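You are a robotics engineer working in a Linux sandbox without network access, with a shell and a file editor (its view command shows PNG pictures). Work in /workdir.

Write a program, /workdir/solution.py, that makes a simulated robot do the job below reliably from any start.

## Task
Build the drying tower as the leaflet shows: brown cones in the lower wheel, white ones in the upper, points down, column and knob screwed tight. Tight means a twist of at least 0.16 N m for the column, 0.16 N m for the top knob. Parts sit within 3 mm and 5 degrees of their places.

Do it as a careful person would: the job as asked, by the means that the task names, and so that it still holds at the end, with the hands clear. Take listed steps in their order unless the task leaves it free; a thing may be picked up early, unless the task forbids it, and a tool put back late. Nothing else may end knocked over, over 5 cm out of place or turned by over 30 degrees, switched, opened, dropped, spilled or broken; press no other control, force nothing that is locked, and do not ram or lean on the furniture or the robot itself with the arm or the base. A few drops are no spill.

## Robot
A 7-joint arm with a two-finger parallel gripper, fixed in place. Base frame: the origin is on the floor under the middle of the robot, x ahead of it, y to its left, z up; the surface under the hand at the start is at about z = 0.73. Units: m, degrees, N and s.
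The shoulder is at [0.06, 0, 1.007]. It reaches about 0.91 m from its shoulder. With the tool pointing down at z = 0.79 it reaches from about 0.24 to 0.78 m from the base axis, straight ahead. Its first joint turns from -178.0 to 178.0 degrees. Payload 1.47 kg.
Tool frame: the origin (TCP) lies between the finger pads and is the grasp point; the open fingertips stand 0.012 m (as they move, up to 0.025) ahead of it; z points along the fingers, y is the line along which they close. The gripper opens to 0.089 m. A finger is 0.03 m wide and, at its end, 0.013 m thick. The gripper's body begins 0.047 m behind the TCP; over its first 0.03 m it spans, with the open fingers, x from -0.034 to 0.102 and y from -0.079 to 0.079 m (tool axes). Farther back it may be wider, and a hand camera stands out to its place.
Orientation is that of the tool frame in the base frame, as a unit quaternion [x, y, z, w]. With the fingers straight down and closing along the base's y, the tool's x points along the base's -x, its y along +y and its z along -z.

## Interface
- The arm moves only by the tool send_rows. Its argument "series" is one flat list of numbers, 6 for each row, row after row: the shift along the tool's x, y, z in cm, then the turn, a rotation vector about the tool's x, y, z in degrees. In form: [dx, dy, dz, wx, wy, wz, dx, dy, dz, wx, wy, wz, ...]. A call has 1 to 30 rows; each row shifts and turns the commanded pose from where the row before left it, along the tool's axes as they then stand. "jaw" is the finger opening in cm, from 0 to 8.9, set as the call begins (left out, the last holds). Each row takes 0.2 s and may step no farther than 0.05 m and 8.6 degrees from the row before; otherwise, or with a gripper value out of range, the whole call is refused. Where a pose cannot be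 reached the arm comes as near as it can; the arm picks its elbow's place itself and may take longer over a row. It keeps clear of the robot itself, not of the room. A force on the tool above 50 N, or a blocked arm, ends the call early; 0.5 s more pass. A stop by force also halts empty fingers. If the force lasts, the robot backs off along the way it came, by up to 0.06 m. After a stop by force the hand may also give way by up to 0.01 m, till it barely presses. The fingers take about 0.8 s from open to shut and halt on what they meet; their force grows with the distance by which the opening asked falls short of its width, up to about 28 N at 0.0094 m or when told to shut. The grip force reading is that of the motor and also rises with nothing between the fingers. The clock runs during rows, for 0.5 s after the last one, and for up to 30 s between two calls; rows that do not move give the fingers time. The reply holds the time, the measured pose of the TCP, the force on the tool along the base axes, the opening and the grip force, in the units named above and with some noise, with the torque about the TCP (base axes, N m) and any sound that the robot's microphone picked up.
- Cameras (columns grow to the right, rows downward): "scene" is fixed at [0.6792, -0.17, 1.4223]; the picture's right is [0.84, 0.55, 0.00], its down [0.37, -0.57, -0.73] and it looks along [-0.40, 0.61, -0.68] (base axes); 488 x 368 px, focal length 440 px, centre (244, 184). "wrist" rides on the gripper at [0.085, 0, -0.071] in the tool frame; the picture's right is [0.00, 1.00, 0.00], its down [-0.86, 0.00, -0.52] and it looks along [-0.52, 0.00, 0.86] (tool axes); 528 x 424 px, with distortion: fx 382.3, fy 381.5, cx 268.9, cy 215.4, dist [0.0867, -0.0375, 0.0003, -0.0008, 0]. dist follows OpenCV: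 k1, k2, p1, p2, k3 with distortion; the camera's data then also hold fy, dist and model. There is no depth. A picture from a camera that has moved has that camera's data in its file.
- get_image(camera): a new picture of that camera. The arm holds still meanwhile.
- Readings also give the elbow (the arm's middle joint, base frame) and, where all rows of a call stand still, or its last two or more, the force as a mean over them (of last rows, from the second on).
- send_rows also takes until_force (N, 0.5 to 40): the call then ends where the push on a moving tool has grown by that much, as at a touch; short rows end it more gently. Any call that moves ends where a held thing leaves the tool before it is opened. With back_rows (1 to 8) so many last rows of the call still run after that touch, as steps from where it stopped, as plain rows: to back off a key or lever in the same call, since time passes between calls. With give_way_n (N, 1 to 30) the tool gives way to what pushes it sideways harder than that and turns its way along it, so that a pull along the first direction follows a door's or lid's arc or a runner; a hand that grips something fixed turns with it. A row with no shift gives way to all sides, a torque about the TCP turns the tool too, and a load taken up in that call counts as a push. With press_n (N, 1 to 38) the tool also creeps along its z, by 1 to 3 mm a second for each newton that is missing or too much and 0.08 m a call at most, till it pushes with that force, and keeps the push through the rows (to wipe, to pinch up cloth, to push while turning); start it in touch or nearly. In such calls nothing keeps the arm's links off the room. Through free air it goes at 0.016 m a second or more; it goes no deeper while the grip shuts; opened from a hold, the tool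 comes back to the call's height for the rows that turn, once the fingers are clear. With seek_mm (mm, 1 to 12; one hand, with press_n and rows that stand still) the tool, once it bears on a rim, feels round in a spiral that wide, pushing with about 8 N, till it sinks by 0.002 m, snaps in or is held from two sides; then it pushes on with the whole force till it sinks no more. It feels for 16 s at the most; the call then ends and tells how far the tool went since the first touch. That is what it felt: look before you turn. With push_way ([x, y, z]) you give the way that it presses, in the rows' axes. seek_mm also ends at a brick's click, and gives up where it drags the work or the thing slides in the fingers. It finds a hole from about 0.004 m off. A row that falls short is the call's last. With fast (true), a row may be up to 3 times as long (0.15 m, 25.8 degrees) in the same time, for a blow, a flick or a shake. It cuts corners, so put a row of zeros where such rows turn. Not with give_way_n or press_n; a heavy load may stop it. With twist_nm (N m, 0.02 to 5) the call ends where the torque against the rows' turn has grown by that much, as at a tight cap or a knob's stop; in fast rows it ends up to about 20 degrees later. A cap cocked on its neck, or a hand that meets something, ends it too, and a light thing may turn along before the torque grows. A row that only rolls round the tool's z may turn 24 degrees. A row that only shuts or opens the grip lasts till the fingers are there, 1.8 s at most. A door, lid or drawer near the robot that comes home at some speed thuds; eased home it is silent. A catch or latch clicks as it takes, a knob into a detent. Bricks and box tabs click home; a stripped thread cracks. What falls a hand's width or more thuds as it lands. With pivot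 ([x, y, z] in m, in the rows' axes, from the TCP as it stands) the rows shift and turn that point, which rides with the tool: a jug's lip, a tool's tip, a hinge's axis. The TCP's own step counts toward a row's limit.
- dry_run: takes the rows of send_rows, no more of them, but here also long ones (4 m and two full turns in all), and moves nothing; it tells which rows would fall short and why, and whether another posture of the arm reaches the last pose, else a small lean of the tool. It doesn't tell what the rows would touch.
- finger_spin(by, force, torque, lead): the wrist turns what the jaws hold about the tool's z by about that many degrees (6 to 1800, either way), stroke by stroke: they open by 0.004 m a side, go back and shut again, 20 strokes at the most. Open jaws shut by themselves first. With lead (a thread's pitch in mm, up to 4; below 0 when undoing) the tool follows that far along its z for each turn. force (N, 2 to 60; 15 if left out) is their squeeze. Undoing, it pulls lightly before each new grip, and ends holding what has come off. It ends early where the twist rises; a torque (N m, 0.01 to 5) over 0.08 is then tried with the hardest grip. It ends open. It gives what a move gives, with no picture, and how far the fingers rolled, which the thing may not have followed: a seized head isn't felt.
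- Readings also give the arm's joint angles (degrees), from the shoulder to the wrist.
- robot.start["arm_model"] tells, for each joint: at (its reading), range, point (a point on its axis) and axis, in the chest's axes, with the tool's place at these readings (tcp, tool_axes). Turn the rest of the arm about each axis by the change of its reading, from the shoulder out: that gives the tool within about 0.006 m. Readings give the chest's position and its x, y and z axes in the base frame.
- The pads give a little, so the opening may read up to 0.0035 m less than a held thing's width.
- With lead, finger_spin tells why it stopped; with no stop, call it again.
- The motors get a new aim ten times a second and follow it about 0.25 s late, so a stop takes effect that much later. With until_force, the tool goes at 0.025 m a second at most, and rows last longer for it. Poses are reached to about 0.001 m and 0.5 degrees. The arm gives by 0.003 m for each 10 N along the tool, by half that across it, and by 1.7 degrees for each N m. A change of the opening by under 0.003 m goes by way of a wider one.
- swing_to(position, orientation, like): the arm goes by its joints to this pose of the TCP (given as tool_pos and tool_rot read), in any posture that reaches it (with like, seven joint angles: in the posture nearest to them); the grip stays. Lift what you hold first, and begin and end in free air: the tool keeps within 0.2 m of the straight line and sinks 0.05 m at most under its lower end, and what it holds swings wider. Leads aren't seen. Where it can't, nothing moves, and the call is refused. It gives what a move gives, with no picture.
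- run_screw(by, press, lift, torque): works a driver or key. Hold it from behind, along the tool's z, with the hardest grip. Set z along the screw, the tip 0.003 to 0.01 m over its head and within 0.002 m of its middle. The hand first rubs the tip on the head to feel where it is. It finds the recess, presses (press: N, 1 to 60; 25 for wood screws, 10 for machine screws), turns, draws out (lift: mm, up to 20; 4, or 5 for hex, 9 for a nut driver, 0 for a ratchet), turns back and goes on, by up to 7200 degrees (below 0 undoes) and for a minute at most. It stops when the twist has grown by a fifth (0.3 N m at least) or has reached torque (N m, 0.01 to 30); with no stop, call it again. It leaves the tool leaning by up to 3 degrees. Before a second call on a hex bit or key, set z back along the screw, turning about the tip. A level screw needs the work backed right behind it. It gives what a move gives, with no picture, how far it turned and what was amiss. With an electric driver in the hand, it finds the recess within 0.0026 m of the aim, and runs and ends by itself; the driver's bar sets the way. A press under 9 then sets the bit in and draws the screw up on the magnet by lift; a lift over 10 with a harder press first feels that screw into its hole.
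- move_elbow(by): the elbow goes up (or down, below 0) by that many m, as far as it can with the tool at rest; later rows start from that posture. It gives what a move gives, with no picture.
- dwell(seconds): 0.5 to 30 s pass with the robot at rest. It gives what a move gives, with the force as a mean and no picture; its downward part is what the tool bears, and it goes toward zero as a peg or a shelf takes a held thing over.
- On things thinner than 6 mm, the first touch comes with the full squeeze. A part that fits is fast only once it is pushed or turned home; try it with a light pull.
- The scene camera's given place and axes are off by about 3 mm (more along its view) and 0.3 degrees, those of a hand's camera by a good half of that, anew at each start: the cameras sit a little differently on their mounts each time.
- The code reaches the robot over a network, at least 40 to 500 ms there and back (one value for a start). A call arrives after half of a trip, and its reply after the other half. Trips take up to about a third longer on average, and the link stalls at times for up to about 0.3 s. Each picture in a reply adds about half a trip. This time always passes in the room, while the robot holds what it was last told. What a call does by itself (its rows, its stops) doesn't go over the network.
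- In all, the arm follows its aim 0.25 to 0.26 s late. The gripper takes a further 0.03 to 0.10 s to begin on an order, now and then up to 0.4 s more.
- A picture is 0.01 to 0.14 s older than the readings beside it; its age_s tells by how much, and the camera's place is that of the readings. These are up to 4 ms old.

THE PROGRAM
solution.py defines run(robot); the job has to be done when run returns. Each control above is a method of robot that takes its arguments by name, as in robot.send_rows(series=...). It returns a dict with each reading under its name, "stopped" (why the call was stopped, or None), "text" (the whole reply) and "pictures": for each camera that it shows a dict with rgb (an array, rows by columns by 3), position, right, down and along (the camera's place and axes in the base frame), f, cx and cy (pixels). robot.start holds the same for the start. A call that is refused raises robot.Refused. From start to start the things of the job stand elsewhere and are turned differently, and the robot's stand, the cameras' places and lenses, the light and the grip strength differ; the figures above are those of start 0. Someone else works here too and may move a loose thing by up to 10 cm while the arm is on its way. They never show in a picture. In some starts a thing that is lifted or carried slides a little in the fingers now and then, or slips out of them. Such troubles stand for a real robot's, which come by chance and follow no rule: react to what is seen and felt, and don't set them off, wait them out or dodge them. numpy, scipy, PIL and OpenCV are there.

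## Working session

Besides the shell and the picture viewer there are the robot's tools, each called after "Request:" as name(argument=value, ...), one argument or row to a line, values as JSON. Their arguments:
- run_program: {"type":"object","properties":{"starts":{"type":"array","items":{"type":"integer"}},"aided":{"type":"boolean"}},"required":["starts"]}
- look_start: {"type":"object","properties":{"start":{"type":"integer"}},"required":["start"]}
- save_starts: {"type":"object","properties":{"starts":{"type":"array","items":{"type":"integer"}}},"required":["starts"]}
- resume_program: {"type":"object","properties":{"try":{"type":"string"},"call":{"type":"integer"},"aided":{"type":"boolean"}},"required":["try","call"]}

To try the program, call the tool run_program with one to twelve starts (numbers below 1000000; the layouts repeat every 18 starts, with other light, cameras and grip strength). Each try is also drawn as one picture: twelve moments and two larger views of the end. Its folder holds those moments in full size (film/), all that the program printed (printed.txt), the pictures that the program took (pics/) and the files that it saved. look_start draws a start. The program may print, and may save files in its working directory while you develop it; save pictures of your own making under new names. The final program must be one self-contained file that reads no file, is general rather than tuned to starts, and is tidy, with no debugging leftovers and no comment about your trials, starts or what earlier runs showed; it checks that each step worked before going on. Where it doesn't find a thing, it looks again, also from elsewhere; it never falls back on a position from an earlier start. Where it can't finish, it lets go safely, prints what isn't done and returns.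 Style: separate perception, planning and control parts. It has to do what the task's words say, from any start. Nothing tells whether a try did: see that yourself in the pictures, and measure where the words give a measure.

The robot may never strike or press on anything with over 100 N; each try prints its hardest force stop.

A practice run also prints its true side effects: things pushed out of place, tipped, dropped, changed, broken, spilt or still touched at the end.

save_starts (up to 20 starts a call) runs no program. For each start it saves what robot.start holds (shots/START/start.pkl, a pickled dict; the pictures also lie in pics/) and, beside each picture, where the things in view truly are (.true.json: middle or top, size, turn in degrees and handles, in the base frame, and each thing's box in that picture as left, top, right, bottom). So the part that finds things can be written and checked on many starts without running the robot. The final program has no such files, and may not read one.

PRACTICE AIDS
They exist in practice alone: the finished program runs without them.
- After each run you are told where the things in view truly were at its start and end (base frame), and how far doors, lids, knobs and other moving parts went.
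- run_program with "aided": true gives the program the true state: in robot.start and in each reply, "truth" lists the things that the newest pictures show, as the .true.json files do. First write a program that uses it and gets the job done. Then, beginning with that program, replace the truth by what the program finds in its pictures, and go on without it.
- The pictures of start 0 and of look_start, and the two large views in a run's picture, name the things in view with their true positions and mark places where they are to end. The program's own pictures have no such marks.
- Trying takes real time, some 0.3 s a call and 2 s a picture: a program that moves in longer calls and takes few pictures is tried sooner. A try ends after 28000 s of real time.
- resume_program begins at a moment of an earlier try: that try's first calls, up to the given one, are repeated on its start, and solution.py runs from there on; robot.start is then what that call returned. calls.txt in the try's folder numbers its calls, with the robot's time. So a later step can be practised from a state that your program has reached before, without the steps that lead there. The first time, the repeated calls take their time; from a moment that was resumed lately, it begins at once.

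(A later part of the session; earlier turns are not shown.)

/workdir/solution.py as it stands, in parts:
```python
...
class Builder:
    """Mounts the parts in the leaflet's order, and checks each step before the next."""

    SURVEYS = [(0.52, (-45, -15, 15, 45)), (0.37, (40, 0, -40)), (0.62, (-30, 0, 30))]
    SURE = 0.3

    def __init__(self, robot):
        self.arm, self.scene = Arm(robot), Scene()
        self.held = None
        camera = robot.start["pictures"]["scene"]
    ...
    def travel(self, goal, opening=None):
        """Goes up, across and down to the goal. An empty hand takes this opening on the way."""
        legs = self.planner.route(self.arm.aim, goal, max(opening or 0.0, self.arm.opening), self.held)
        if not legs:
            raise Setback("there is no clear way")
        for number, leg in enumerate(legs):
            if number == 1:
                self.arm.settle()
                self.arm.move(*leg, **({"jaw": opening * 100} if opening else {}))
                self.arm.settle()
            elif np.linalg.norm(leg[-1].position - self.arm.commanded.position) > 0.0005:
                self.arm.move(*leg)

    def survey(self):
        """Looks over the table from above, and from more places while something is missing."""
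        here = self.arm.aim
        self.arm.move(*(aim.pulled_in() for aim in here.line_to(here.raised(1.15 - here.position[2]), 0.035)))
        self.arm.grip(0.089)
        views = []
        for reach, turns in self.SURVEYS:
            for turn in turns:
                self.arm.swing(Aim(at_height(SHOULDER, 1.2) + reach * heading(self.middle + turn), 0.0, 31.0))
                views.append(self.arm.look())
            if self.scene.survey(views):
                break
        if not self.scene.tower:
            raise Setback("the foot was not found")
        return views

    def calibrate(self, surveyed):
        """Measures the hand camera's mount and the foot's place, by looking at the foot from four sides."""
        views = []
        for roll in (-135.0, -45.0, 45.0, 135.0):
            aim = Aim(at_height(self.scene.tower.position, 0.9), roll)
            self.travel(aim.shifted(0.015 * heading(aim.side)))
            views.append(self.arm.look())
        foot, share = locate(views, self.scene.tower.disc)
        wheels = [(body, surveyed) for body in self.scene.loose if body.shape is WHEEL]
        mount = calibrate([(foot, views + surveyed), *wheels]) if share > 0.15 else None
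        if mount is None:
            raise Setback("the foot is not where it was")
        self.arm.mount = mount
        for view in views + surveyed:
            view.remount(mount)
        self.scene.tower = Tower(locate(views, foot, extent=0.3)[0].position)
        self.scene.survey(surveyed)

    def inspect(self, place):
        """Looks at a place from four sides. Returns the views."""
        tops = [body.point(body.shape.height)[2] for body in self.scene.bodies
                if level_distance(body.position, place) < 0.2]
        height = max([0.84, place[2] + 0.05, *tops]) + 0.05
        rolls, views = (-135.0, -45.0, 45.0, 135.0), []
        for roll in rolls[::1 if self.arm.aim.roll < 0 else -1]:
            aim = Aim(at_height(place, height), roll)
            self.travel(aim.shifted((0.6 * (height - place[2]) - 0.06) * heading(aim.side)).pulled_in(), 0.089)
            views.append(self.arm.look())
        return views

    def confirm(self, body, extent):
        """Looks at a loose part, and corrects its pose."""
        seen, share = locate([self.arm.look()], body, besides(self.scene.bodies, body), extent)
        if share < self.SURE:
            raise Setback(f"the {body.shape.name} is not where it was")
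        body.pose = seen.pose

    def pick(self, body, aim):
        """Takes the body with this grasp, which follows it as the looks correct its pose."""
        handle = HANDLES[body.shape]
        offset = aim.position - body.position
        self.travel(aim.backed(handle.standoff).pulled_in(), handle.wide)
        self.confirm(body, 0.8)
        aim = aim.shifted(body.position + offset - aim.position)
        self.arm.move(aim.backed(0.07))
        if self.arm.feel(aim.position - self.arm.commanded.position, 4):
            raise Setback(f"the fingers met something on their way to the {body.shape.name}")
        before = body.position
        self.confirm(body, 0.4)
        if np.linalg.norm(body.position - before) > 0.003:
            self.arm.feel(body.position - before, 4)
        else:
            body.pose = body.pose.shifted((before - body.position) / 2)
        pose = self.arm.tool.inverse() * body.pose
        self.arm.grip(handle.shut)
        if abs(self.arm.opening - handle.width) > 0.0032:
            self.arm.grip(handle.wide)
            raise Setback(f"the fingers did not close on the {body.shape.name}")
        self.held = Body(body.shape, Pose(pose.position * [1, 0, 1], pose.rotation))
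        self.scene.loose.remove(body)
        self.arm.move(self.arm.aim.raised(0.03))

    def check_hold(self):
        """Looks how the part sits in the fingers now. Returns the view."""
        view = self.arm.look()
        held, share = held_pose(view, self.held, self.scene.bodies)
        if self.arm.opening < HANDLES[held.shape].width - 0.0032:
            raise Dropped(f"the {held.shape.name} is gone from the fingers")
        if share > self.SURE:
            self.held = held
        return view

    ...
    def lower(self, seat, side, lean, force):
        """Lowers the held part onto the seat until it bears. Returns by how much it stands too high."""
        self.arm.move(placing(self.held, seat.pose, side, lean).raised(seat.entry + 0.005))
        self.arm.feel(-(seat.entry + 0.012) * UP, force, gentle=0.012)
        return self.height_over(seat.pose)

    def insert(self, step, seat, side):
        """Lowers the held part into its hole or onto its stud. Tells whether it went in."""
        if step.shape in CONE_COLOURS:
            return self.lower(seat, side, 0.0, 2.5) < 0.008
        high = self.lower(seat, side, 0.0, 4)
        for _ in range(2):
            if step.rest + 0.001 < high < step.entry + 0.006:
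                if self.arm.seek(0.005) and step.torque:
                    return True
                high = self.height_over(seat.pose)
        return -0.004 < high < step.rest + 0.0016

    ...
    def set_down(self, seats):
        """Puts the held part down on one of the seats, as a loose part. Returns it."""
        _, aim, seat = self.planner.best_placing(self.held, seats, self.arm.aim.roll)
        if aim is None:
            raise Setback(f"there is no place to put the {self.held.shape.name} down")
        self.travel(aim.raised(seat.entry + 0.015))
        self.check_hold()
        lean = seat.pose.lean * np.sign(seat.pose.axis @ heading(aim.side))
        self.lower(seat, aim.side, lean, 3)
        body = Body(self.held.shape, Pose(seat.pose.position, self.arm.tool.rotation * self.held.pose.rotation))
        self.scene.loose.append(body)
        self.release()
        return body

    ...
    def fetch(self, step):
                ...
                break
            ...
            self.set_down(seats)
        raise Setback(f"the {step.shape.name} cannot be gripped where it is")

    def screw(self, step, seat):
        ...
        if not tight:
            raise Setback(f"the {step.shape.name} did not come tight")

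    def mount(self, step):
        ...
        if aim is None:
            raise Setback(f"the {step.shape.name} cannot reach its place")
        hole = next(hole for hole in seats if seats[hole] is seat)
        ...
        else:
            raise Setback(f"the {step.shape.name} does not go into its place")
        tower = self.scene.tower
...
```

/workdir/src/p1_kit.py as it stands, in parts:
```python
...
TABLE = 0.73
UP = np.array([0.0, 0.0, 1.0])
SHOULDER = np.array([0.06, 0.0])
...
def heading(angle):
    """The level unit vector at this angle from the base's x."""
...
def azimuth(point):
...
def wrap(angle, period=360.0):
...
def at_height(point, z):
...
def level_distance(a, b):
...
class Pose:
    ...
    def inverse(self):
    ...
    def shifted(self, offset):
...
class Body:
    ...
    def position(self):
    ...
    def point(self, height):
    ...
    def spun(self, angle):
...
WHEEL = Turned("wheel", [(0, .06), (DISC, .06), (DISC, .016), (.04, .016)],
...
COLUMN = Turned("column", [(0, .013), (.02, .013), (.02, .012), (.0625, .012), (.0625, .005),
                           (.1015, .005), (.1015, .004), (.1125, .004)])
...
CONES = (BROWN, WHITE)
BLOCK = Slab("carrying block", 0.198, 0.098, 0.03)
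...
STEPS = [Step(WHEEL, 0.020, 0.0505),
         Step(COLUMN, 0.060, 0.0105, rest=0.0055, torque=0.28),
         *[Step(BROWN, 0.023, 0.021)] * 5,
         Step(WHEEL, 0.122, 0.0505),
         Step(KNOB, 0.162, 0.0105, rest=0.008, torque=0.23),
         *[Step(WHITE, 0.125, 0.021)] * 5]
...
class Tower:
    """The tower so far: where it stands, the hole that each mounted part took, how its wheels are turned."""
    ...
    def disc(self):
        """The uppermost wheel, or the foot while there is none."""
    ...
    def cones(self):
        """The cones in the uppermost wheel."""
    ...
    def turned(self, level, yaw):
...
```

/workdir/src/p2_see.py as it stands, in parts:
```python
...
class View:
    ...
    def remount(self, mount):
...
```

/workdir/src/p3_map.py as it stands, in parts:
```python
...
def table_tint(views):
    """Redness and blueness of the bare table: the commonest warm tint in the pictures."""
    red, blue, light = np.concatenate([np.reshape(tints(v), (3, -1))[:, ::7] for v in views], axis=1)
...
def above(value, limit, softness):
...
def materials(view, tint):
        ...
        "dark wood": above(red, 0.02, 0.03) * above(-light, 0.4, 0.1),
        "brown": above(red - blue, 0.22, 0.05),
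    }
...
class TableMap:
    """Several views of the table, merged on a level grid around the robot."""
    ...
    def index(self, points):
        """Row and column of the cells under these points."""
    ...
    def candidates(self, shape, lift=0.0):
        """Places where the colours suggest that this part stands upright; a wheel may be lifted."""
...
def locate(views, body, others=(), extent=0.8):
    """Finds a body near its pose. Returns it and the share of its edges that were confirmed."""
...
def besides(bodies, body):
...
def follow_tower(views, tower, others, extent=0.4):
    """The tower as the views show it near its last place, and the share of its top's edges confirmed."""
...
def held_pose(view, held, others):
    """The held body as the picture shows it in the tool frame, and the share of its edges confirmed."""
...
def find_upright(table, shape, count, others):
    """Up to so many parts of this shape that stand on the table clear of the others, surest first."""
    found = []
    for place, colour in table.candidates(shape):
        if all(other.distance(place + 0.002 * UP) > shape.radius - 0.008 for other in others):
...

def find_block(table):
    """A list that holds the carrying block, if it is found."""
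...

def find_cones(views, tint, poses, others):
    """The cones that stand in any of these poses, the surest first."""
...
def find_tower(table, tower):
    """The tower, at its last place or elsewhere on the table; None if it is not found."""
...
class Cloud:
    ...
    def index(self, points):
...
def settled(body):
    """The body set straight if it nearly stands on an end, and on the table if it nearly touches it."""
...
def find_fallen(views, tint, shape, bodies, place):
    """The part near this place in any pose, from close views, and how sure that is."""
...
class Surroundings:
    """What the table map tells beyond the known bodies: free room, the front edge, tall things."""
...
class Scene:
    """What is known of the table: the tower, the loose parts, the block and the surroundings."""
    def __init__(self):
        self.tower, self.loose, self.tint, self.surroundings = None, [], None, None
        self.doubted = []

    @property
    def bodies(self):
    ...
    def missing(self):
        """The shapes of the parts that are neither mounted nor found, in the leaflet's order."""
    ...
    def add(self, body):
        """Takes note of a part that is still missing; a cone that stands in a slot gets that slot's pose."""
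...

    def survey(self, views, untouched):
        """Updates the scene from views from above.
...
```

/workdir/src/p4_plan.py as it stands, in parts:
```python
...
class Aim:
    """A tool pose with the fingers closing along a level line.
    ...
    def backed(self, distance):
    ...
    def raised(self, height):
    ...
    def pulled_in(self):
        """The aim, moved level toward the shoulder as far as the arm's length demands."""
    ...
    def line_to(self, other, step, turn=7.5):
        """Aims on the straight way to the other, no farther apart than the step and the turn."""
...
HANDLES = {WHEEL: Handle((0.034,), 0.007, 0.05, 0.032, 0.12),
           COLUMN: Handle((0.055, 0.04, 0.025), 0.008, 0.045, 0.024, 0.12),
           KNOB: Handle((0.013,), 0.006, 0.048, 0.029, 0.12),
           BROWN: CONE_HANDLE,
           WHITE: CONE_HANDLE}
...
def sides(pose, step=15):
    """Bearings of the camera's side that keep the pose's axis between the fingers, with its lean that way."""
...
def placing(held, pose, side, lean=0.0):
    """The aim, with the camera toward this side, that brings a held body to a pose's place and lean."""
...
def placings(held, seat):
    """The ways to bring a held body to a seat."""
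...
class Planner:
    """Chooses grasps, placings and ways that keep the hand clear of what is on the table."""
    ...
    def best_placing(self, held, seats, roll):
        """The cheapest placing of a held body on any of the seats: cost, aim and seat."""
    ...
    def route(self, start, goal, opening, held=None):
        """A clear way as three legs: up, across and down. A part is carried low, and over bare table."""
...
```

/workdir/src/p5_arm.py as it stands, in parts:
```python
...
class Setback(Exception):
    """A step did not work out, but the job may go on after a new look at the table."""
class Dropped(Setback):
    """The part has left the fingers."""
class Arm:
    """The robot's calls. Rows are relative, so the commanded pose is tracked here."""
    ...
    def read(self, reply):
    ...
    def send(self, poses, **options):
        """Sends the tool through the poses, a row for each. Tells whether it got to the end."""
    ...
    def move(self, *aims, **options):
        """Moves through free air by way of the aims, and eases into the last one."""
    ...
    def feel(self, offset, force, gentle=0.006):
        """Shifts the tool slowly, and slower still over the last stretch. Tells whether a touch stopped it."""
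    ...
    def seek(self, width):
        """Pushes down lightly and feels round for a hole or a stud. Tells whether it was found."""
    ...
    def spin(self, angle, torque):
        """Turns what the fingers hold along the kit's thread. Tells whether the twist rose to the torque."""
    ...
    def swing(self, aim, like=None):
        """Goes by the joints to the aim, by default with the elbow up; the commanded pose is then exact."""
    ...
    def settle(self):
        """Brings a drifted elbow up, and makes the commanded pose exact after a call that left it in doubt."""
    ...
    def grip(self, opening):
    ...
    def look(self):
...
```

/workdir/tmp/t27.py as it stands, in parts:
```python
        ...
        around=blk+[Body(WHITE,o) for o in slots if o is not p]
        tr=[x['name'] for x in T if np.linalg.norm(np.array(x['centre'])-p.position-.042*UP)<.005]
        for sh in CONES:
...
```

```bash
cd /workdir; python - <<'E'
s=open('src/p3_map.py').read()
s=s.replace('"brown": above(red - blue, 0.22, 0.05)','"brown": above(red - blue + 0.25 * np.clip(light, -0.8, 0), 0.19, 0.05)')
s=s.replace("        self.doubted = []\n","")
a=s.index("    def survey(self, views, untouched)")
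s=s[:a]+'''    def follow_block(self, table):
        """Finds the carrying block, and moves the cones in its slots along with it. Returns block and cones."""
        pose, score = table.block()
        slots = self.slots
        kept = [body for body in self.loose if body.shape is BLOCK]
        kept += [body for body in self.loose if any(np.allclose(slot.position, body.position, atol=0.004) for slot in slots)]
        if score < 0.4:
            return kept
        block, _ = locate(table.views, Body(BLOCK, pose))
        if not kept:
            self.loose.append(block)
            return [block]
        shift = block.spun(180 * (abs(wrap(block.pose.yaw - kept[0].pose.yaw)) > 90)).pose * kept[0].pose.inverse()
        for body in kept:
            body.pose = shift * body.pose
        return kept

    def survey(self, views, untouched):
        """Updates the scene from views from above, and tells whether they show the tower.

        Parts that are still where they were are kept. While the kit is untouched, all parts stand upright.
        """
        self.tint = table_tint(views)
        table = TableMap(views, self.tint)
        tower = find_tower(table, self.tower)
        self.tower = tower or self.tower
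        kept = self.follow_block(table)
        for body in [body for body in self.loose if body not in kept]:
            seen, share = locate(views, body, besides(self.bodies, body), 0.4)
            if share > 0.4:
                kept.append(seen)
        self.loose = kept
        if untouched:
            for cone in find_cones(views, self.tint, self.slots, kept[:1]):
                self.add(cone)
            for shape in (WHEEL, KNOB, COLUMN):
                for body in find_upright(table, shape, self.missing.count(shape), self.bodies):
                    self.add(body)
        self.surroundings = Surroundings(table, self.bodies)
        return bool(tower)
'''
a=s.index("def find_block("); b=s.index("def find_cones(")
s=s[:a]+s[b:]
s=s.replace('''    found = []
    for place, colour in table.candidates(shape):''','''    found = []
    for place, colour in table.candidates(shape) if count else []:''')
open('src/p3_map.py','w').write(s)
E
python tmp/t27.py | cut -c1-100 | awk 'NR%3==1'
cat > src/p6_job.py <<'E'


# ======================================================================================
# The job
# ======================================================================================

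class Builder:
    """Mounts the parts in the leaflet's order, and checks each step before the next."""

    SURVEYS = [(0.52, (-14, 14, 42, -42)), (0.36, (-35, 0, 35)), (0.62, (0, 30, 60, -30, -60))]
    SURE = 0.3
    PATIENCE = 6

    def __init__(self, robot):
        self.arm, self.scene = Arm(robot), Scene()
        self.held, self.width, self.lost_at = None, 0.0, None
        camera = robot.start["pictures"]["scene"]
        eye, along = np.array(camera["position"]), np.array(camera["along"])
        self.middle = azimuth(eye + along * (TABLE - eye[2]) / along[2])

    @property
    def planner(self):
        return Planner(self.scene.bodies, self.scene.surroundings)

    @property
    def carried(self):
        return Body(self.held.shape, self.arm.tool * self.held.pose)

    def travel(self, goal, opening=None):
        """Goes up, across and down to the goal. An empty hand takes this opening on the way."""
        up, across, down = self.planner.route(self.arm.aim, goal, max(opening or 0.0, self.arm.opening), self.held)
        if up[-1].position[2] > self.arm.commanded.position[2] + 0.0005:
            self.arm.move(*up)
        self.arm.settle()
        self.arm.move(*across, **({"jaw": opening * 100} if opening else {}))
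        self.arm.settle()
        if np.linalg.norm(down[-1].position - self.arm.commanded.position) > 0.0005:
            self.arm.move(*down)

    def rise(self, height):
        here = self.arm.aim
        if here.position[2] < height:
            self.arm.move(*(aim.pulled_in() for aim in here.line_to(here.raised(height - here.position[2]), 0.035)))

    # ---- Finding things

    def survey(self, reach, turns, views):
        """Adds views from above, but keeps to where the table has been seen, for walls stand beyond it."""
        self.rise(1.12)
        self.arm.grip(0.089)
        for turn in turns:
            if len(views) < 2 or table_reaches(views, self.middle + turn * 1.1):
                with contextlib.suppress(Refusal):
                    self.arm.swing(Aim(at_height(SHOULDER, 1.2) + reach * heading(self.middle + turn), 0.0, 31.0))
                    views.append(self.arm.look())
        if not views:
            raise Setback("the table cannot be looked at")

    def inspect(self, place):
        """Looks at a place from four sides. Returns the views."""
        tops = [body.point(body.shape.height)[2] for body in self.scene.bodies
                if level_distance(body.position, place) < 0.15]
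        height = max([0.84, place[2] + 0.06, *tops]) + 0.05
        rolls, views = (-135.0, -45.0, 45.0, 135.0), []
        for roll in rolls[::1 if self.arm.aim.roll < 0 else -1]:
            aim = Aim(at_height(place, height), roll)
            aim = aim.shifted((0.6 * (height - place[2]) - 0.06) * heading(aim.side))
            self.travel(self.planner.in_the_clear(aim, 0.089), 0.089)
            views.append(self.arm.look())
        return views

    def calibrate(self, surveyed):
        """Measures the hand camera's mount and the foot's place, by looking at the foot from four sides."""
        views = self.inspect(self.scene.tower.position + 0.04 * UP)
        foot, share = locate(views, self.scene.tower.disc)
        wheels = [(body, surveyed) for body in self.scene.loose if body.shape is WHEEL]
        mount = calibrate([(foot, views + surveyed), *wheels]) if share > self.SURE else None
        if mount is None:
            raise Setback("the foot is not where it was")
        self.arm.mount = mount
        for view in views + surveyed:
            view.remount(mount)
        self.scene.tower = Tower(locate(views, foot, extent=0.3)[0].position)
        self.scene.survey(surveyed, untouched=True)

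    def look_for(self, shape, place):
        """Looks closely for a part near this place, however it lies. Tells whether it was found."""
        views = self.inspect(place)
        body, sure = find_fallen(views, self.scene.tint, shape, self.scene.bodies, place)
        if sure > 0.45 and level_distance(body.middle, place) > 0.05:
            body, sure = find_fallen(self.inspect(body.middle), self.scene.tint, shape, self.scene.bodies, body.middle)
        return sure > 0.45 and self.scene.add(body)

    def hunt(self, shape, views, tried):
        """Looks for a missing part where the views hint at it, and where it was lost."""
        centres = [at_height(SHOULDER, TABLE) + 0.52 * heading(self.middle + turn) for turn in (-35, 0, 35)]
        places = hints(views, self.scene, shape, centres if tried or self.lost_at is None else [self.lost_at])
        places[1:1] = [] if self.lost_at is None else [at_height(self.lost_at, TABLE + 0.02)]
        for place in places:
            if all(level_distance(place, other) > 0.05 for other in tried):
                tried.append(place)
                if self.look_for(shape, place):
                    return True
        return False

    def take_stock(self):
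        """Finds the tower and the loose parts, from more and more places while something is missing."""
        views, tried, untouched = [], collections.defaultdict(list), not self.arm.mount.any()
        for reach, turns in self.SURVEYS:
            self.survey(reach, turns, views)
            found = self.scene.survey(views, untouched)
            for shape in self.scene.missing if found and not untouched else []:
                if self.hunt(shape, views, tried[shape]):
                    self.scene.surroundings = Surroundings(self.scene.surroundings.table, self.scene.bodies)
            if found and not self.scene.missing:
                break
        if not found:
            raise Setback("the tower's foot was not found")
        if untouched:
            self.calibrate(views)

    # ---- Handling a part

    def confirm(self, body, extent):
        """Looks at a loose part and corrects its pose."""
        seen, share = locate([self.arm.look()], body, besides(self.scene.bodies, body), extent)
        if share < self.SURE:
            raise Setback(f"the {body.shape.name} is not where it was")
        body.pose = seen.pose

    def close_on(self, body, grasp):
        """Goes down to the body, with the grasp following it as the looks correct its pose, and grips it."""
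        aim, offset = grasp.aim, grasp.aim.position - body.middle
        self.confirm(body, 0.8)
        aim = aim.shifted(body.middle + offset - aim.position)
        self.arm.move(aim.backed(0.07))
        if self.arm.feel(aim.position - self.arm.commanded.position, 4):
            if np.linalg.norm(aim.position - self.arm.tool.position) > 0.004:
                raise Setback(f"the fingers met something on their way to the {body.shape.name}")
            self.arm.move(self.arm.aim.raised(0.0015))
        before = body.position
        self.confirm(body, 0.4)
        if np.linalg.norm(body.position - before) > 0.003:
            self.arm.feel(body.position - before, 4)
        else:
            body.pose = body.pose.shifted((before - body.position) / 2)
        pose = self.arm.tool.inverse() * body.pose
        self.arm.grip(max(grasp.width - HANDLES[body.shape].squeeze, 0.0))
        if not -0.0025 < self.arm.opening - grasp.width < 0.0032:
            raise Setback(f"the fingers did not close on the {body.shape.name}")
        self.held, self.width = Body(body.shape, Pose(pose.position * [1, 0, 1], pose.rotation)), self.arm.opening

    def take(self, body, grasp):
        """Grips a body. If that fails, the hand backs out and the body counts as missing."""
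        handle = HANDLES[body.shape]
        self.travel(grasp.aim.backed(handle.standoff).pulled_in(), handle.wide)
        start = self.arm.aim
        try:
            self.close_on(body, grasp)
        except Setback:
            self.arm.grip(handle.wide)
            self.arm.move(start)
            raise
        finally:
            self.lost_at = body.middle
            self.scene.remove(body)

    def pick(self, body, grasp):
        """Takes a body and lifts it free."""
        self.take(body, grasp)
        if body.pose.lean < 4 and level_distance(body.position, self.scene.tower.position) > 0.07:
            self.arm.move(self.arm.aim.shifted(grasp.way_out))
        elif self.arm.feel(grasp.way_out, 7, gentle=0.0):
            self.arm.move(grasp.aim)
            self.release()
            raise Setback(f"the {body.shape.name} is caught")

    def check_hold(self):
        """Looks how the part sits in the fingers now. Returns the view."""
        view = self.arm.look()
        if self.arm.opening < self.width - 0.002:
            raise Dropped(f"the {self.held.shape.name} is gone from the fingers")
        held, share = held_pose(view, self.held, self.scene.bodies)
        if share > self.SURE:
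            self.held = held
        return view

    def lower(self, seat, side, lean, force):
        """Lowers the held part onto the seat until it bears. Returns by how much it stands too high."""
        self.arm.move(placing(self.held, seat.pose, side, lean).raised(seat.entry + 0.005))
        self.arm.feel(-(seat.entry + 0.012) * UP, force, gentle=0.012)
        return self.carried.position[2] - seat.pose.position[2]

    def release(self):
        self.lost_at = self.carried.middle
        handle, self.held = HANDLES[self.held.shape], None
        self.arm.grip(handle.wide)
        self.arm.move(self.arm.aim.backed(0.045).pulled_in())

    def set_down(self, seats):
        """Puts the held part down on one of the seats, as a loose part."""
        _, aim, seat = self.planner.best_placing(self.held, seats, self.arm.aim.roll)
        if aim is None:
            raise Setback(f"there is no place to put the {self.held.shape.name} down")
        lean = seat.pose.lean * np.sign(seat.pose.axis @ heading(aim.side))
        for _ in range(3):
            self.travel(aim.raised(seat.entry + 0.015))
            self.check_hold()
            if self.lower(seat, aim.side, lean, 2.5) < 0.008:
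                break
            self.arm.move(aim.raised(seat.entry + 0.015))
        else:
            raise Setback(f"the {self.held.shape.name} cannot be put down")
        body = Body(self.held.shape, Pose(seat.pose.position, self.carried.pose.rotation))
        self.release()
        if seat.pose.lean < 4:
            self.scene.add(settled(body))
        elif not self.look_for(body.shape, body.middle):
            raise Setback(f"the {body.shape.name} has rolled away")

    def put_aside(self):
        """Puts the held part down off the tower, standing if its hold allows that."""
        planner, near = self.planner, self.carried.middle
        seats = planner.stands(self.held.shape, self.scene.slots, near)
        if planner.best_placing(self.held, seats, self.arm.aim.roll)[1] is None:
            seats = planner.beds(self.held.shape, near)
        self.set_down(seats)

    def fetch(self, step):
        """Takes a part for this step in a grasp that can mount it, after moving parts about if need be."""
        for _ in range(10):
            plan = next_move(self.scene, self.planner, self.arm.aim.roll)
            if plan is None:
                break
            body, grasp, seats = plan
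            if seats is None and step.torque and is_engaged(body, self.scene.tower):
                return self.take(body, grasp)
            self.pick(body, grasp)
            if seats is None:
                return None
            self.set_down(seats)
        known = any(body.shape is step.shape for body in self.scene.loose)
        raise Setback(f"the {step.shape.name} " + ("cannot be gripped where it is" if known else "was not found"))

    # ---- Mounting a part

    def check_tower(self, views):
        """Corrects the tower's place and the turn of its top wheel, if the views show them well."""
        tower, share = follow_tower(views, self.scene.tower, self.scene.loose + [self.carried] * bool(self.held)
                                    if self.held else self.scene.loose)
        if share > 0.45:
            self.scene.tower = tower

    def insert(self, step, seat, side):
        """Lowers the held part into its hole or onto its stud. Tells whether it went in."""
        high = self.lower(seat, side, 0.0, 2.5 if step.shape in CONES else 4)
        for _ in range(0 if step.shape in CONES else 2):
            if step.rest + 0.001 < high < step.entry + 0.006:
                if self.arm.seek(0.005) and step.torque:
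                    return True
                high = self.carried.position[2] - seat.pose.position[2]
        return -0.005 < high < step.rest + 0.0016

    def screw(self, step):
        """Turns the held part down its thread until it is tight, and lets go."""
        self.lost_at, self.held = self.carried.middle, None
        for _ in range(6):
            tight = self.arm.spin(1800, step.torque)
            stopped = self.arm.stopped
            self.arm.grip(HANDLES[step.shape].wide)
            if stopped and "no room" not in stopped:
                break
            self.arm.settle()
            self.arm.move(Aim(self.arm.aim.position))
        self.arm.send([self.arm.commanded.shifted(0.01 * k * UP) for k in range(1, 8)])
        self.arm.swing(Aim(at_height(self.scene.tower.position, self.arm.tool.position[2])))
        if not tight:
            raise Setback(f"the {step.shape.name} did not come tight")

    def bring(self, step):
        """Brings the held part to the tower and into its hole or onto its stud. Returns the hole."""
        seats = tower_seats(self.scene)
        _, aim, seat = self.planner.best_placing(self.held, seats.values(), self.arm.aim.roll)
        if aim is None:
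            raise Setback(f"the {step.shape.name} cannot reach its place")
        hole = next(hole for hole in seats if seats[hole] is seat)
        for _ in range(3):
            self.travel(aim.raised(step.entry + 0.015))
            self.check_tower([self.check_hold()])
            seat = tower_seat(self.scene.tower, hole)
            aim = min(placings(self.held, seat), key=lambda other: abs(wrap(other.side - aim.side)))
            if self.insert(step, seat, aim.side):
                return hole
            self.arm.move(self.arm.aim.raised(seat.pose.position[2] + step.entry + 0.015 - self.carried.position[2]))
        raise Setback(f"the {step.shape.name} does not go into its place")

    def mount(self, step):
        """Fits the held part to the tower, and checks that it sits there."""
        hole = None if step.torque and is_engaged(self.carried, self.scene.tower) else self.bring(step)
        before = tower = self.scene.tower
        if step.shape is WHEEL:
            tower = tower.turned(tower.done > 0, self.carried.pose.yaw)
        if step.torque:
            self.screw(step)
        else:
            self.release()
        self.scene.tower = replace(tower, holes=(*tower.holes, hole))
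        if not self.sits([self.arm.look()]) and not self.sits(self.inspect(self.scene.tower.bodies[-1].middle)):
            self.scene.tower = before
            raise Setback(f"the {step.shape.name} does not sit in its place")

    def sits(self, views):
        """Whether the views show the part mounted last in its place."""
        self.check_tower(views)
        return in_place(views, self.scene.tint, self.scene.tower.bodies[-1], self.scene.bodies)

    def final_check(self):
        """Looks at the finished tower from four sides."""
        views = self.inspect(self.scene.tower.disc.middle)
        self.check_tower(views)
        for body in self.scene.tower.top:
            if not in_place(views, self.scene.tint, body, self.scene.bodies):
                self.lost_at = body.middle
                self.scene.remove(body)
                raise Setback(f"a {body.shape.name} is out of its place")

    # ---- The whole job

    def recover(self):
        """Frees the hand and finds everything anew."""
        if self.held:
            self.put_aside()
        self.take_stock()

    def build(self):
        """Works through the leaflet. Returns the last setback if the job had to be given up."""
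        setbacks, setback, unsure = collections.Counter(), None, True
        while max(setbacks.values(), default=0) < self.PATIENCE:
            try:
                if unsure:
                    self.recover()
                unsure = False
                if self.scene.tower.done == len(STEPS):
                    return self.final_check()
                step = STEPS[self.scene.tower.done]
                self.fetch(step)
                self.mount(step)
            except Setback as error:
                if isinstance(error, Dropped):
                    self.lost_at, self.held = self.arm.tool.position, None
                setback, unsure = error, True
                setbacks[self.scene.tower and self.scene.tower.done] += 1
        return setback

    def withdraw(self):
        """Lets go of what is still held, as low as possible, and takes the hand clear."""
        with contextlib.suppress(Setback):
            if self.held:
                self.put_aside()
        with contextlib.suppress(Setback):
            if self.held:
                self.arm.feel((TABLE - self.arm.tool.position[2]) * UP, 3)
                self.release()
        with contextlib.suppress(Setback):
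            self.rise(1.05)


def run(robot):
    builder = Builder(robot)
    setback = builder.build()
    builder.withdraw()
    if setback:
        left = STEPS[builder.scene.tower.done if builder.scene.tower else 0:]
        print(f"Not finished, because {setback}. Not mounted: {', '.join(s.shape.name for s in left) or 'nothing'}.")
    else:
        print("The drying tower is built.")
E
```

```text
141 (0.95, 0.86, 'w0') 0.63 [(0.26, 0.33, 'b8'), (0.26, 0.42, 'b9')] 0
338 (0.9, 0.86, 'w0') 0.86 [(0.5, 0.75, 'b5'), (0.83, 0.37, 'b7')] 0.75
190 (0.71, 0.79, 'w3') 0.79 [(0.2, 0.43, 'b6'), (0.28, 0.62, 'b7')] 0
365 (1.0, 0.88, 'w0') 0.88 [(0.39, 0.71, 'b8'), (0.45, 0.73, 'b9')] 0.73
251 (1.0, 0.83, 'w0') 0.83 [(0.24, 0.47, 'w6'), (0.27, 0.6, 'w7')] 0
451 (1.0, 0.92, 'w3') 0.92 [(0.29, 0.54, 'w7'), (0.81, 0.32, 'w0')] 0.32
109 (0.86, 0.7, 'b7') 0.66 [(0.25, 0.44, 'b5'), (0.41, 0.44, 'b9')] 0.44
332 (1.0, 0.94, 'w2') 0.94 [(0.29, 0.45, 'b8'), (0.35, 0.49, 'b9')] 0
```

```bash
cd /workdir; ls; wc -l src/*.py dev/*.py; cat build.sh; cat src/p1_kit.py
```

```text
build.sh
dev
pics
runs
shots
solution.py
src
start0
tmp
   344 src/p1_kit.py
   186 src/p2_see.py
   516 src/p3_map.py
   350 src/p4_plan.py
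   116 src/p5_arm.py
   376 src/p6_job.py
    48 dev/base.py
    80 dev/debug.py
    53 dev/drops.py
    28 dev/exp1.py
    11 dev/exp2.py
     6 dev/exp3.py
    11 dev/exp4.py
    31 dev/main_data.py
    11 dev/spy.py
  2167 total
#!/bin/bash
cd /workdir; cat src/p[1-9]*.py "$@" > solution.py; python -c "import ast;ast.parse(open('/workdir/solution.py').read())"
"""Builds the cone drying tower.

The file has five parts: the shapes of the kit and the hand, perception (pictures to poses),
planning (poses to grasps and ways), control (the robot's calls) and the job itself.
Lengths are in metres, angles in degrees, poses in the robot's base frame.
"""
import functools
import itertools
from dataclasses import dataclass, field, replace

import cv2
import numpy as np
from scipy.ndimage import gaussian_filter, maximum_filter
from scipy.optimize import least_squares
from scipy.spatial.transform import Rotation

# ======================================================================================
# Shapes of the kit and of the hand
# ======================================================================================

TABLE = 0.73
UP = np.array([0.0, 0.0, 1.0])
SHOULDER = np.array([0.06, 0.0])


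def unit(vector):
    return vector / np.maximum(np.linalg.norm(vector, axis=-1, keepdims=True), 1e-12)


def heading(angle):
    """The level unit vector at this angle from the base's x."""
    return np.array([np.cos(np.radians(angle)), np.sin(np.radians(angle)), 0.0])


def bearing(vector):
    return float(np.degrees(np.arctan2(vector[1], vector[0])))


def azimuth(point):
    return bearing(point[:2] - SHOULDER)


def reach_of(point):
    return level_distance(point, SHOULDER)


def wrap(angle, period=360.0):
    return (angle + period / 2) % period - period / 2


def about_z(angle):
    return Rotation.from_euler("z", angle, degrees=True)


def at_height(point, z):
    return np.array([point[0], point[1], z])


def level_distance(a, b):
    return float(np.hypot(a[0] - b[0], a[1] - b[1]))


def circle(radius, height, count):
    angles = np.linspace(0, 2 * np.pi, count, endpoint=False)
    return np.c_[radius * np.cos(angles), radius * np.sin(angles), np.full(count, height)]


@dataclass(frozen=True)
class Pose:
    position: np.ndarray
    rotation: Rotation = field(default_factory=Rotation.identity)

    def __mul__(self, other):
        return Pose(self.apply(other.position), self.rotation * other.rotation)

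    def apply(self, points):
        return self.rotation.apply(points) + self.position

    def inverse(self):
        back = self.rotation.inv()
        return Pose(-back.apply(self.position), back)

    def shifted(self, offset):
        return Pose(self.position + offset, self.rotation)

    @property
    def axis(self):
        return self.rotation.apply(UP)

    @property
    def yaw(self):
        return bearing(self.rotation.apply([1.0, 0.0, 0.0]))

    @property
    def lean(self):
        return float(np.degrees(np.arccos(np.clip(self.axis[2], -1, 1))))


class Turned:
    """A turned part: (height, radius) pairs from its underside up, the rims of its holes, a bore right through."""

    def __init__(self, name, profile, rims=(), bore=0.0):
        self.name, self.bore = name, bore
        self.profile = np.array(profile)
        self.rims = [(0.0, 0.0, h, r) for h, r in profile] + list(rims)
        self.height, self.radius = self.profile.max(axis=0)
        corners = np.vstack([self.profile, [self.height, 0.0]])
        rings = np.vstack([np.linspace(a, b, int(np.linalg.norm(b - a) / 0.007) + 2)
                           for a, b in zip(corners, corners[1:])])
        self.skin = np.vstack([circle(r, h, max(int(r * 900), 6)) for h, r in rings])

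    def distance(self, points):
        """Distance of points in the part's frame from its surface, below zero inside."""
        h, r = points[..., 2], np.hypot(points[..., 0], points[..., 1])
        nearest = np.full(h.shape, np.inf)
        for (h0, r0), (h1, r1) in zip(self.profile, self.profile[1:]):
            if h1 > h0:
                sideways = r - np.interp(h, [h0, h1], [r0, r1])
                nearest = np.minimum(nearest, box_distance([sideways, np.maximum(h0 - h, h - h1)]))
        return np.maximum(nearest, self.bore - r) if self.bore else nearest

    def edges(self, eye):
        """Points and tangents of the rims and of the flanks' outlines as seen from the eye."""
        points, tangents = [], []
        for x, y, h, r in self.rims:
            count = int(np.clip(r * 2500, 24, 90))
            points.append(circle(r, h, count) + [x, y, 0.0])
            tangents.append(np.cross(UP, circle(1.0, 0.0, count)))
        for (h0, r0), (h1, r1) in zip(self.profile, self.profile[1:]):
            if h1 - h0 < 0.008:
                continue
            slope = (r1 - r0) / (h1 - h0)
            cosine = (r0 + slope * (eye[2] - h0)) / max(np.hypot(eye[0], eye[1]), 1e-6)
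            if abs(cosine) >= 1:
                continue
            h = np.arange(h0 + 0.002, h1 - 0.001, 0.002)
            for side in (-1, 1):
                out = heading(bearing(eye) + side * np.degrees(np.arccos(cosine)))
                points.append(np.outer(r0 + slope * (h - h0), out) + np.outer(h, UP))
                tangents.append(np.tile(UP + slope * out, (len(h), 1)))
        return np.vstack(points), np.vstack(tangents)


class Slab:
    """A box that stands on its underside."""

    def __init__(self, name, length, width, height):
        self.name = name
        self.half = np.array([length, width, height]) / 2
        self.height, self.radius = height, float(np.hypot(length, width)) / 2
        grid = np.array(list(itertools.product(*(np.linspace(-half, half, int(half / 0.003)) for half in self.half))))
        self.skin = grid[np.isclose(np.abs(grid), self.half).any(axis=1)] + height / 2 * UP

    def distance(self, points):
        excess = np.abs(points - self.half[2] * UP) - self.half
        return box_distance([excess[..., 0], excess[..., 1], excess[..., 2]])

    def edges(self, eye):
        corners = np.array([(-1, -1, 2), (1, -1, 2), (1, 1, 2), (-1, 1, 2)]) * self.half
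        points, tangents = [], []
        for a, b in zip(corners, np.roll(corners, -1, axis=0)):
            for drop in (0.0, self.height):
                points.append(np.linspace(a, b, 26)[1:-1] - drop * UP)
                tangents.append(np.tile(unit(b - a), (24, 1)))
        return np.vstack(points), np.vstack(tangents)


def box_distance(excess):
    """Signed distance from a box, given by how far a point lies beyond it along each axis."""
    excess = np.array(excess)
    return np.sqrt((np.maximum(excess, 0) ** 2).sum(axis=0)) + np.minimum(excess.max(axis=0), 0)


@dataclass(eq=False)
class Body:
    shape: object
    pose: Pose

    @property
    def position(self):
        return self.pose.position

    def point(self, height):
        return self.pose.apply(height * UP)

    @property
    def middle(self):
        return self.point(self.shape.height / 2)

    @staticmethod
    def along(shape, middle, axis):
        """The body that has its middle at this place and its axis this way."""
        lean = np.degrees(np.arccos(np.clip(axis[2], -1, 1)))
        turn = Rotation.from_euler("ZY", [bearing(axis), lean], degrees=True)
        return Body(shape, Pose(middle - shape.height / 2 * axis, turn))

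    def flipped(self):
        return Body.along(self.shape, self.middle, -self.pose.axis)

    def spun(self, angle):
        return Body(self.shape, self.pose * Pose(np.zeros(3), about_z(angle)))

    def distance(self, points):
        local = (points - self.position) @ self.pose.rotation.as_matrix()
        return self.shape.distance(local)


class Group:
    """The shape of several bodies that move as one, in the frame of the first."""

    def __init__(self, bodies):
        self.members = [Body(body.shape, bodies[0].pose.inverse() * body.pose) for body in bodies]
        self.name, self.radius = bodies[0].shape.name, bodies[0].shape.radius
        self.height = max(member.point(member.shape.height)[2] for member in self.members)

    def distance(self, points):
        return np.min([member.distance(points) for member in self.members], axis=0)

    def edges(self, eye):
        found = [(member.pose, *member.shape.edges(member.pose.inverse().apply(eye))) for member in self.members]
        return (np.vstack([pose.apply(points) for pose, points, _ in found]),
                np.vstack([pose.rotation.apply(tangents) for pose, _, tangents in found]))


HOLE_CIRCLE, HOLE_STEP, DISC = 0.046, 72.0, 0.024
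WHEEL_HOLES = [HOLE_CIRCLE * heading(k * HOLE_STEP) + DISC * UP for k in range(5)]
FOOT = Turned("foot", [(0, .07), (.01, .07), (.01, .016), (.02, .016), (.02, .005), (.059, .005),
                       (.059, .004), (.0705, .004)])
WHEEL = Turned("wheel", [(0, .06), (DISC, .06), (DISC, .016), (.04, .016)],
               [(0, 0, .04, .0054)] + [(*hole, .006) for hole in WHEEL_HOLES], bore=.0054)
COLUMN = Turned("column", [(0, .013), (.02, .013), (.02, .012), (.0625, .012), (.0625, .005),
                           (.1015, .005), (.1015, .004), (.1125, .004)])
KNOB = Turned("knob", [(0, .0108), (.005, .0108), (.005, .0146), (.0177, .0146), (.0222, .0127)], [(0, 0, 0, .004)])
BROWN = Turned("brown cone", [(0, .003), (.084, .006)])
WHITE = Turned("white cone", [(0, .003), (.084, .006)])
CONES = (BROWN, WHITE)
BLOCK = Slab("carrying block", 0.198, 0.098, 0.03)
BLOCK_SLOTS = [np.array([0.038 * i, side * 0.0225, 0.008]) for side in (-1, 1) for i in range(-2, 3)]


@dataclass(frozen=True)
class Step:
    """A part as the leaflet mounts it, with its final height over the table.

    It meets its stud or hole by `entry` above that height, and slides down to `rest` above it or lower.
    """

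    shape: Turned
    height: float
    entry: float
    rest: float = 0.006
    torque: float = 0.0


STEPS = [Step(WHEEL, 0.020, 0.0505),
         Step(COLUMN, 0.060, 0.0105, rest=0.0055, torque=0.28),
         *[Step(BROWN, 0.023, 0.021)] * 5,
         Step(WHEEL, 0.122, 0.0505),
         Step(KNOB, 0.162, 0.0105, rest=0.008, torque=0.23),
         *[Step(WHITE, 0.125, 0.021)] * 5]
WHEEL_STEPS = [number for number, step in enumerate(STEPS) if step.shape is WHEEL]


@dataclass(frozen=True)
class Tower:
    """The tower so far: where it stands, the hole that each mounted part took, how its wheels are turned."""

    position: np.ndarray
    holes: tuple = ()
    yaws: tuple = (0.0, 0.0)

    @property
    def done(self):
        return len(self.holes)

    @property
    def level(self):
        """Which wheel is the uppermost so far."""
        return int(self.done > WHEEL_STEPS[1])

    def bodies(self):
        return [Body(FOOT, Pose(self.position)),
                *(Body(STEPS[number].shape, self.place(number, hole)) for number, hole in enumerate(self.holes))]

    @property
    def disc(self):
        """The uppermost wheel, or the foot while there is none."""
        return [body for body in self.bodies if body.shape in (FOOT, WHEEL)][-1]

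    @property
    def top(self):
        """That disc and all that was mounted after it."""
        return self.bodies[self.bodies.index(self.disc):]

    @property
    def cones(self):
        """The cones in the uppermost wheel."""
        return [body for body in self.top if body.shape in CONES]

    def place(self, number, hole=None):
        turn = about_z(self.yaws[number >= WHEEL_STEPS[1]])
        aside = 0.0 if hole is None else turn.apply(at_height(WHEEL_HOLES[hole], 0.0))
        return Pose(self.position + STEPS[number].height * UP + aside, turn)

    def open_holes(self):
        """The holes that the next part may take; None stands for the tower's axis."""
        if STEPS[self.done].shape not in CONES:
            return [None]
        return [hole for hole in range(5) if hole not in self.holes[WHEEL_STEPS[self.level]:]]

    def without(self, cone):
        """The tower after a cone has left its uppermost wheel."""
        number = self.bodies.index(cone) - 1
        return replace(self, holes=self.holes[:number] + self.holes[number + 1:])

    def turned(self, level, yaw):
        return replace(self, yaws=(*self.yaws[:level], yaw, *self.yaws[level + 1:]))


def fingertip(opening):
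    """How far the fingertips stand ahead of the TCP."""
    return -0.030 + float(np.sqrt(0.055 ** 2 - (opening / 2 - 0.009) ** 2))


def finger_boxes(opening):
    """The fingers as boxes in the tool frame, each as its ranges in x, y and z."""
    tip, inner = fingertip(opening), opening / 2
    steps = [(0.015, 0.008, 0.0, 0.02), (0.015, 0.013, 0.018, 0.05), (0.017, 0.024, 0.04, 0.075)]
    return [((-half, half), (side * inner, side * (inner + thick)), (tip - far, tip - near))
            for side in (-1, 1) for half, thick, near, far in steps]


def hand_boxes(opening):
    """The fingers, their links, the gripper's body, the box on its back, the camera and the wrist."""
    links = opening / 2 + 0.035
    return finger_boxes(opening) + [((-0.018, 0.018), (-links, -opening / 2), (-0.047, -0.03)),
                                    ((-0.018, 0.018), (opening / 2, links), (-0.047, -0.03)),
                                    ((-0.012, 0.012), (-0.082, 0.082), (-0.1, -0.045)),
                                    ((-0.034, 0.034), (-0.053, 0.053), (-0.1, -0.047)),
                                    ((-0.059, -0.03), (-0.018, 0.018), (-0.125, -0.078)),
                                    ((0.068, 0.107), (-0.016, 0.016), (-0.105, -0.062)),
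                                    ((0.03, 0.085), (-0.008, 0.008), (-0.135, -0.085)),
                                    ((-0.042, 0.042), (-0.056, 0.056), (-0.3, -0.1))]
```

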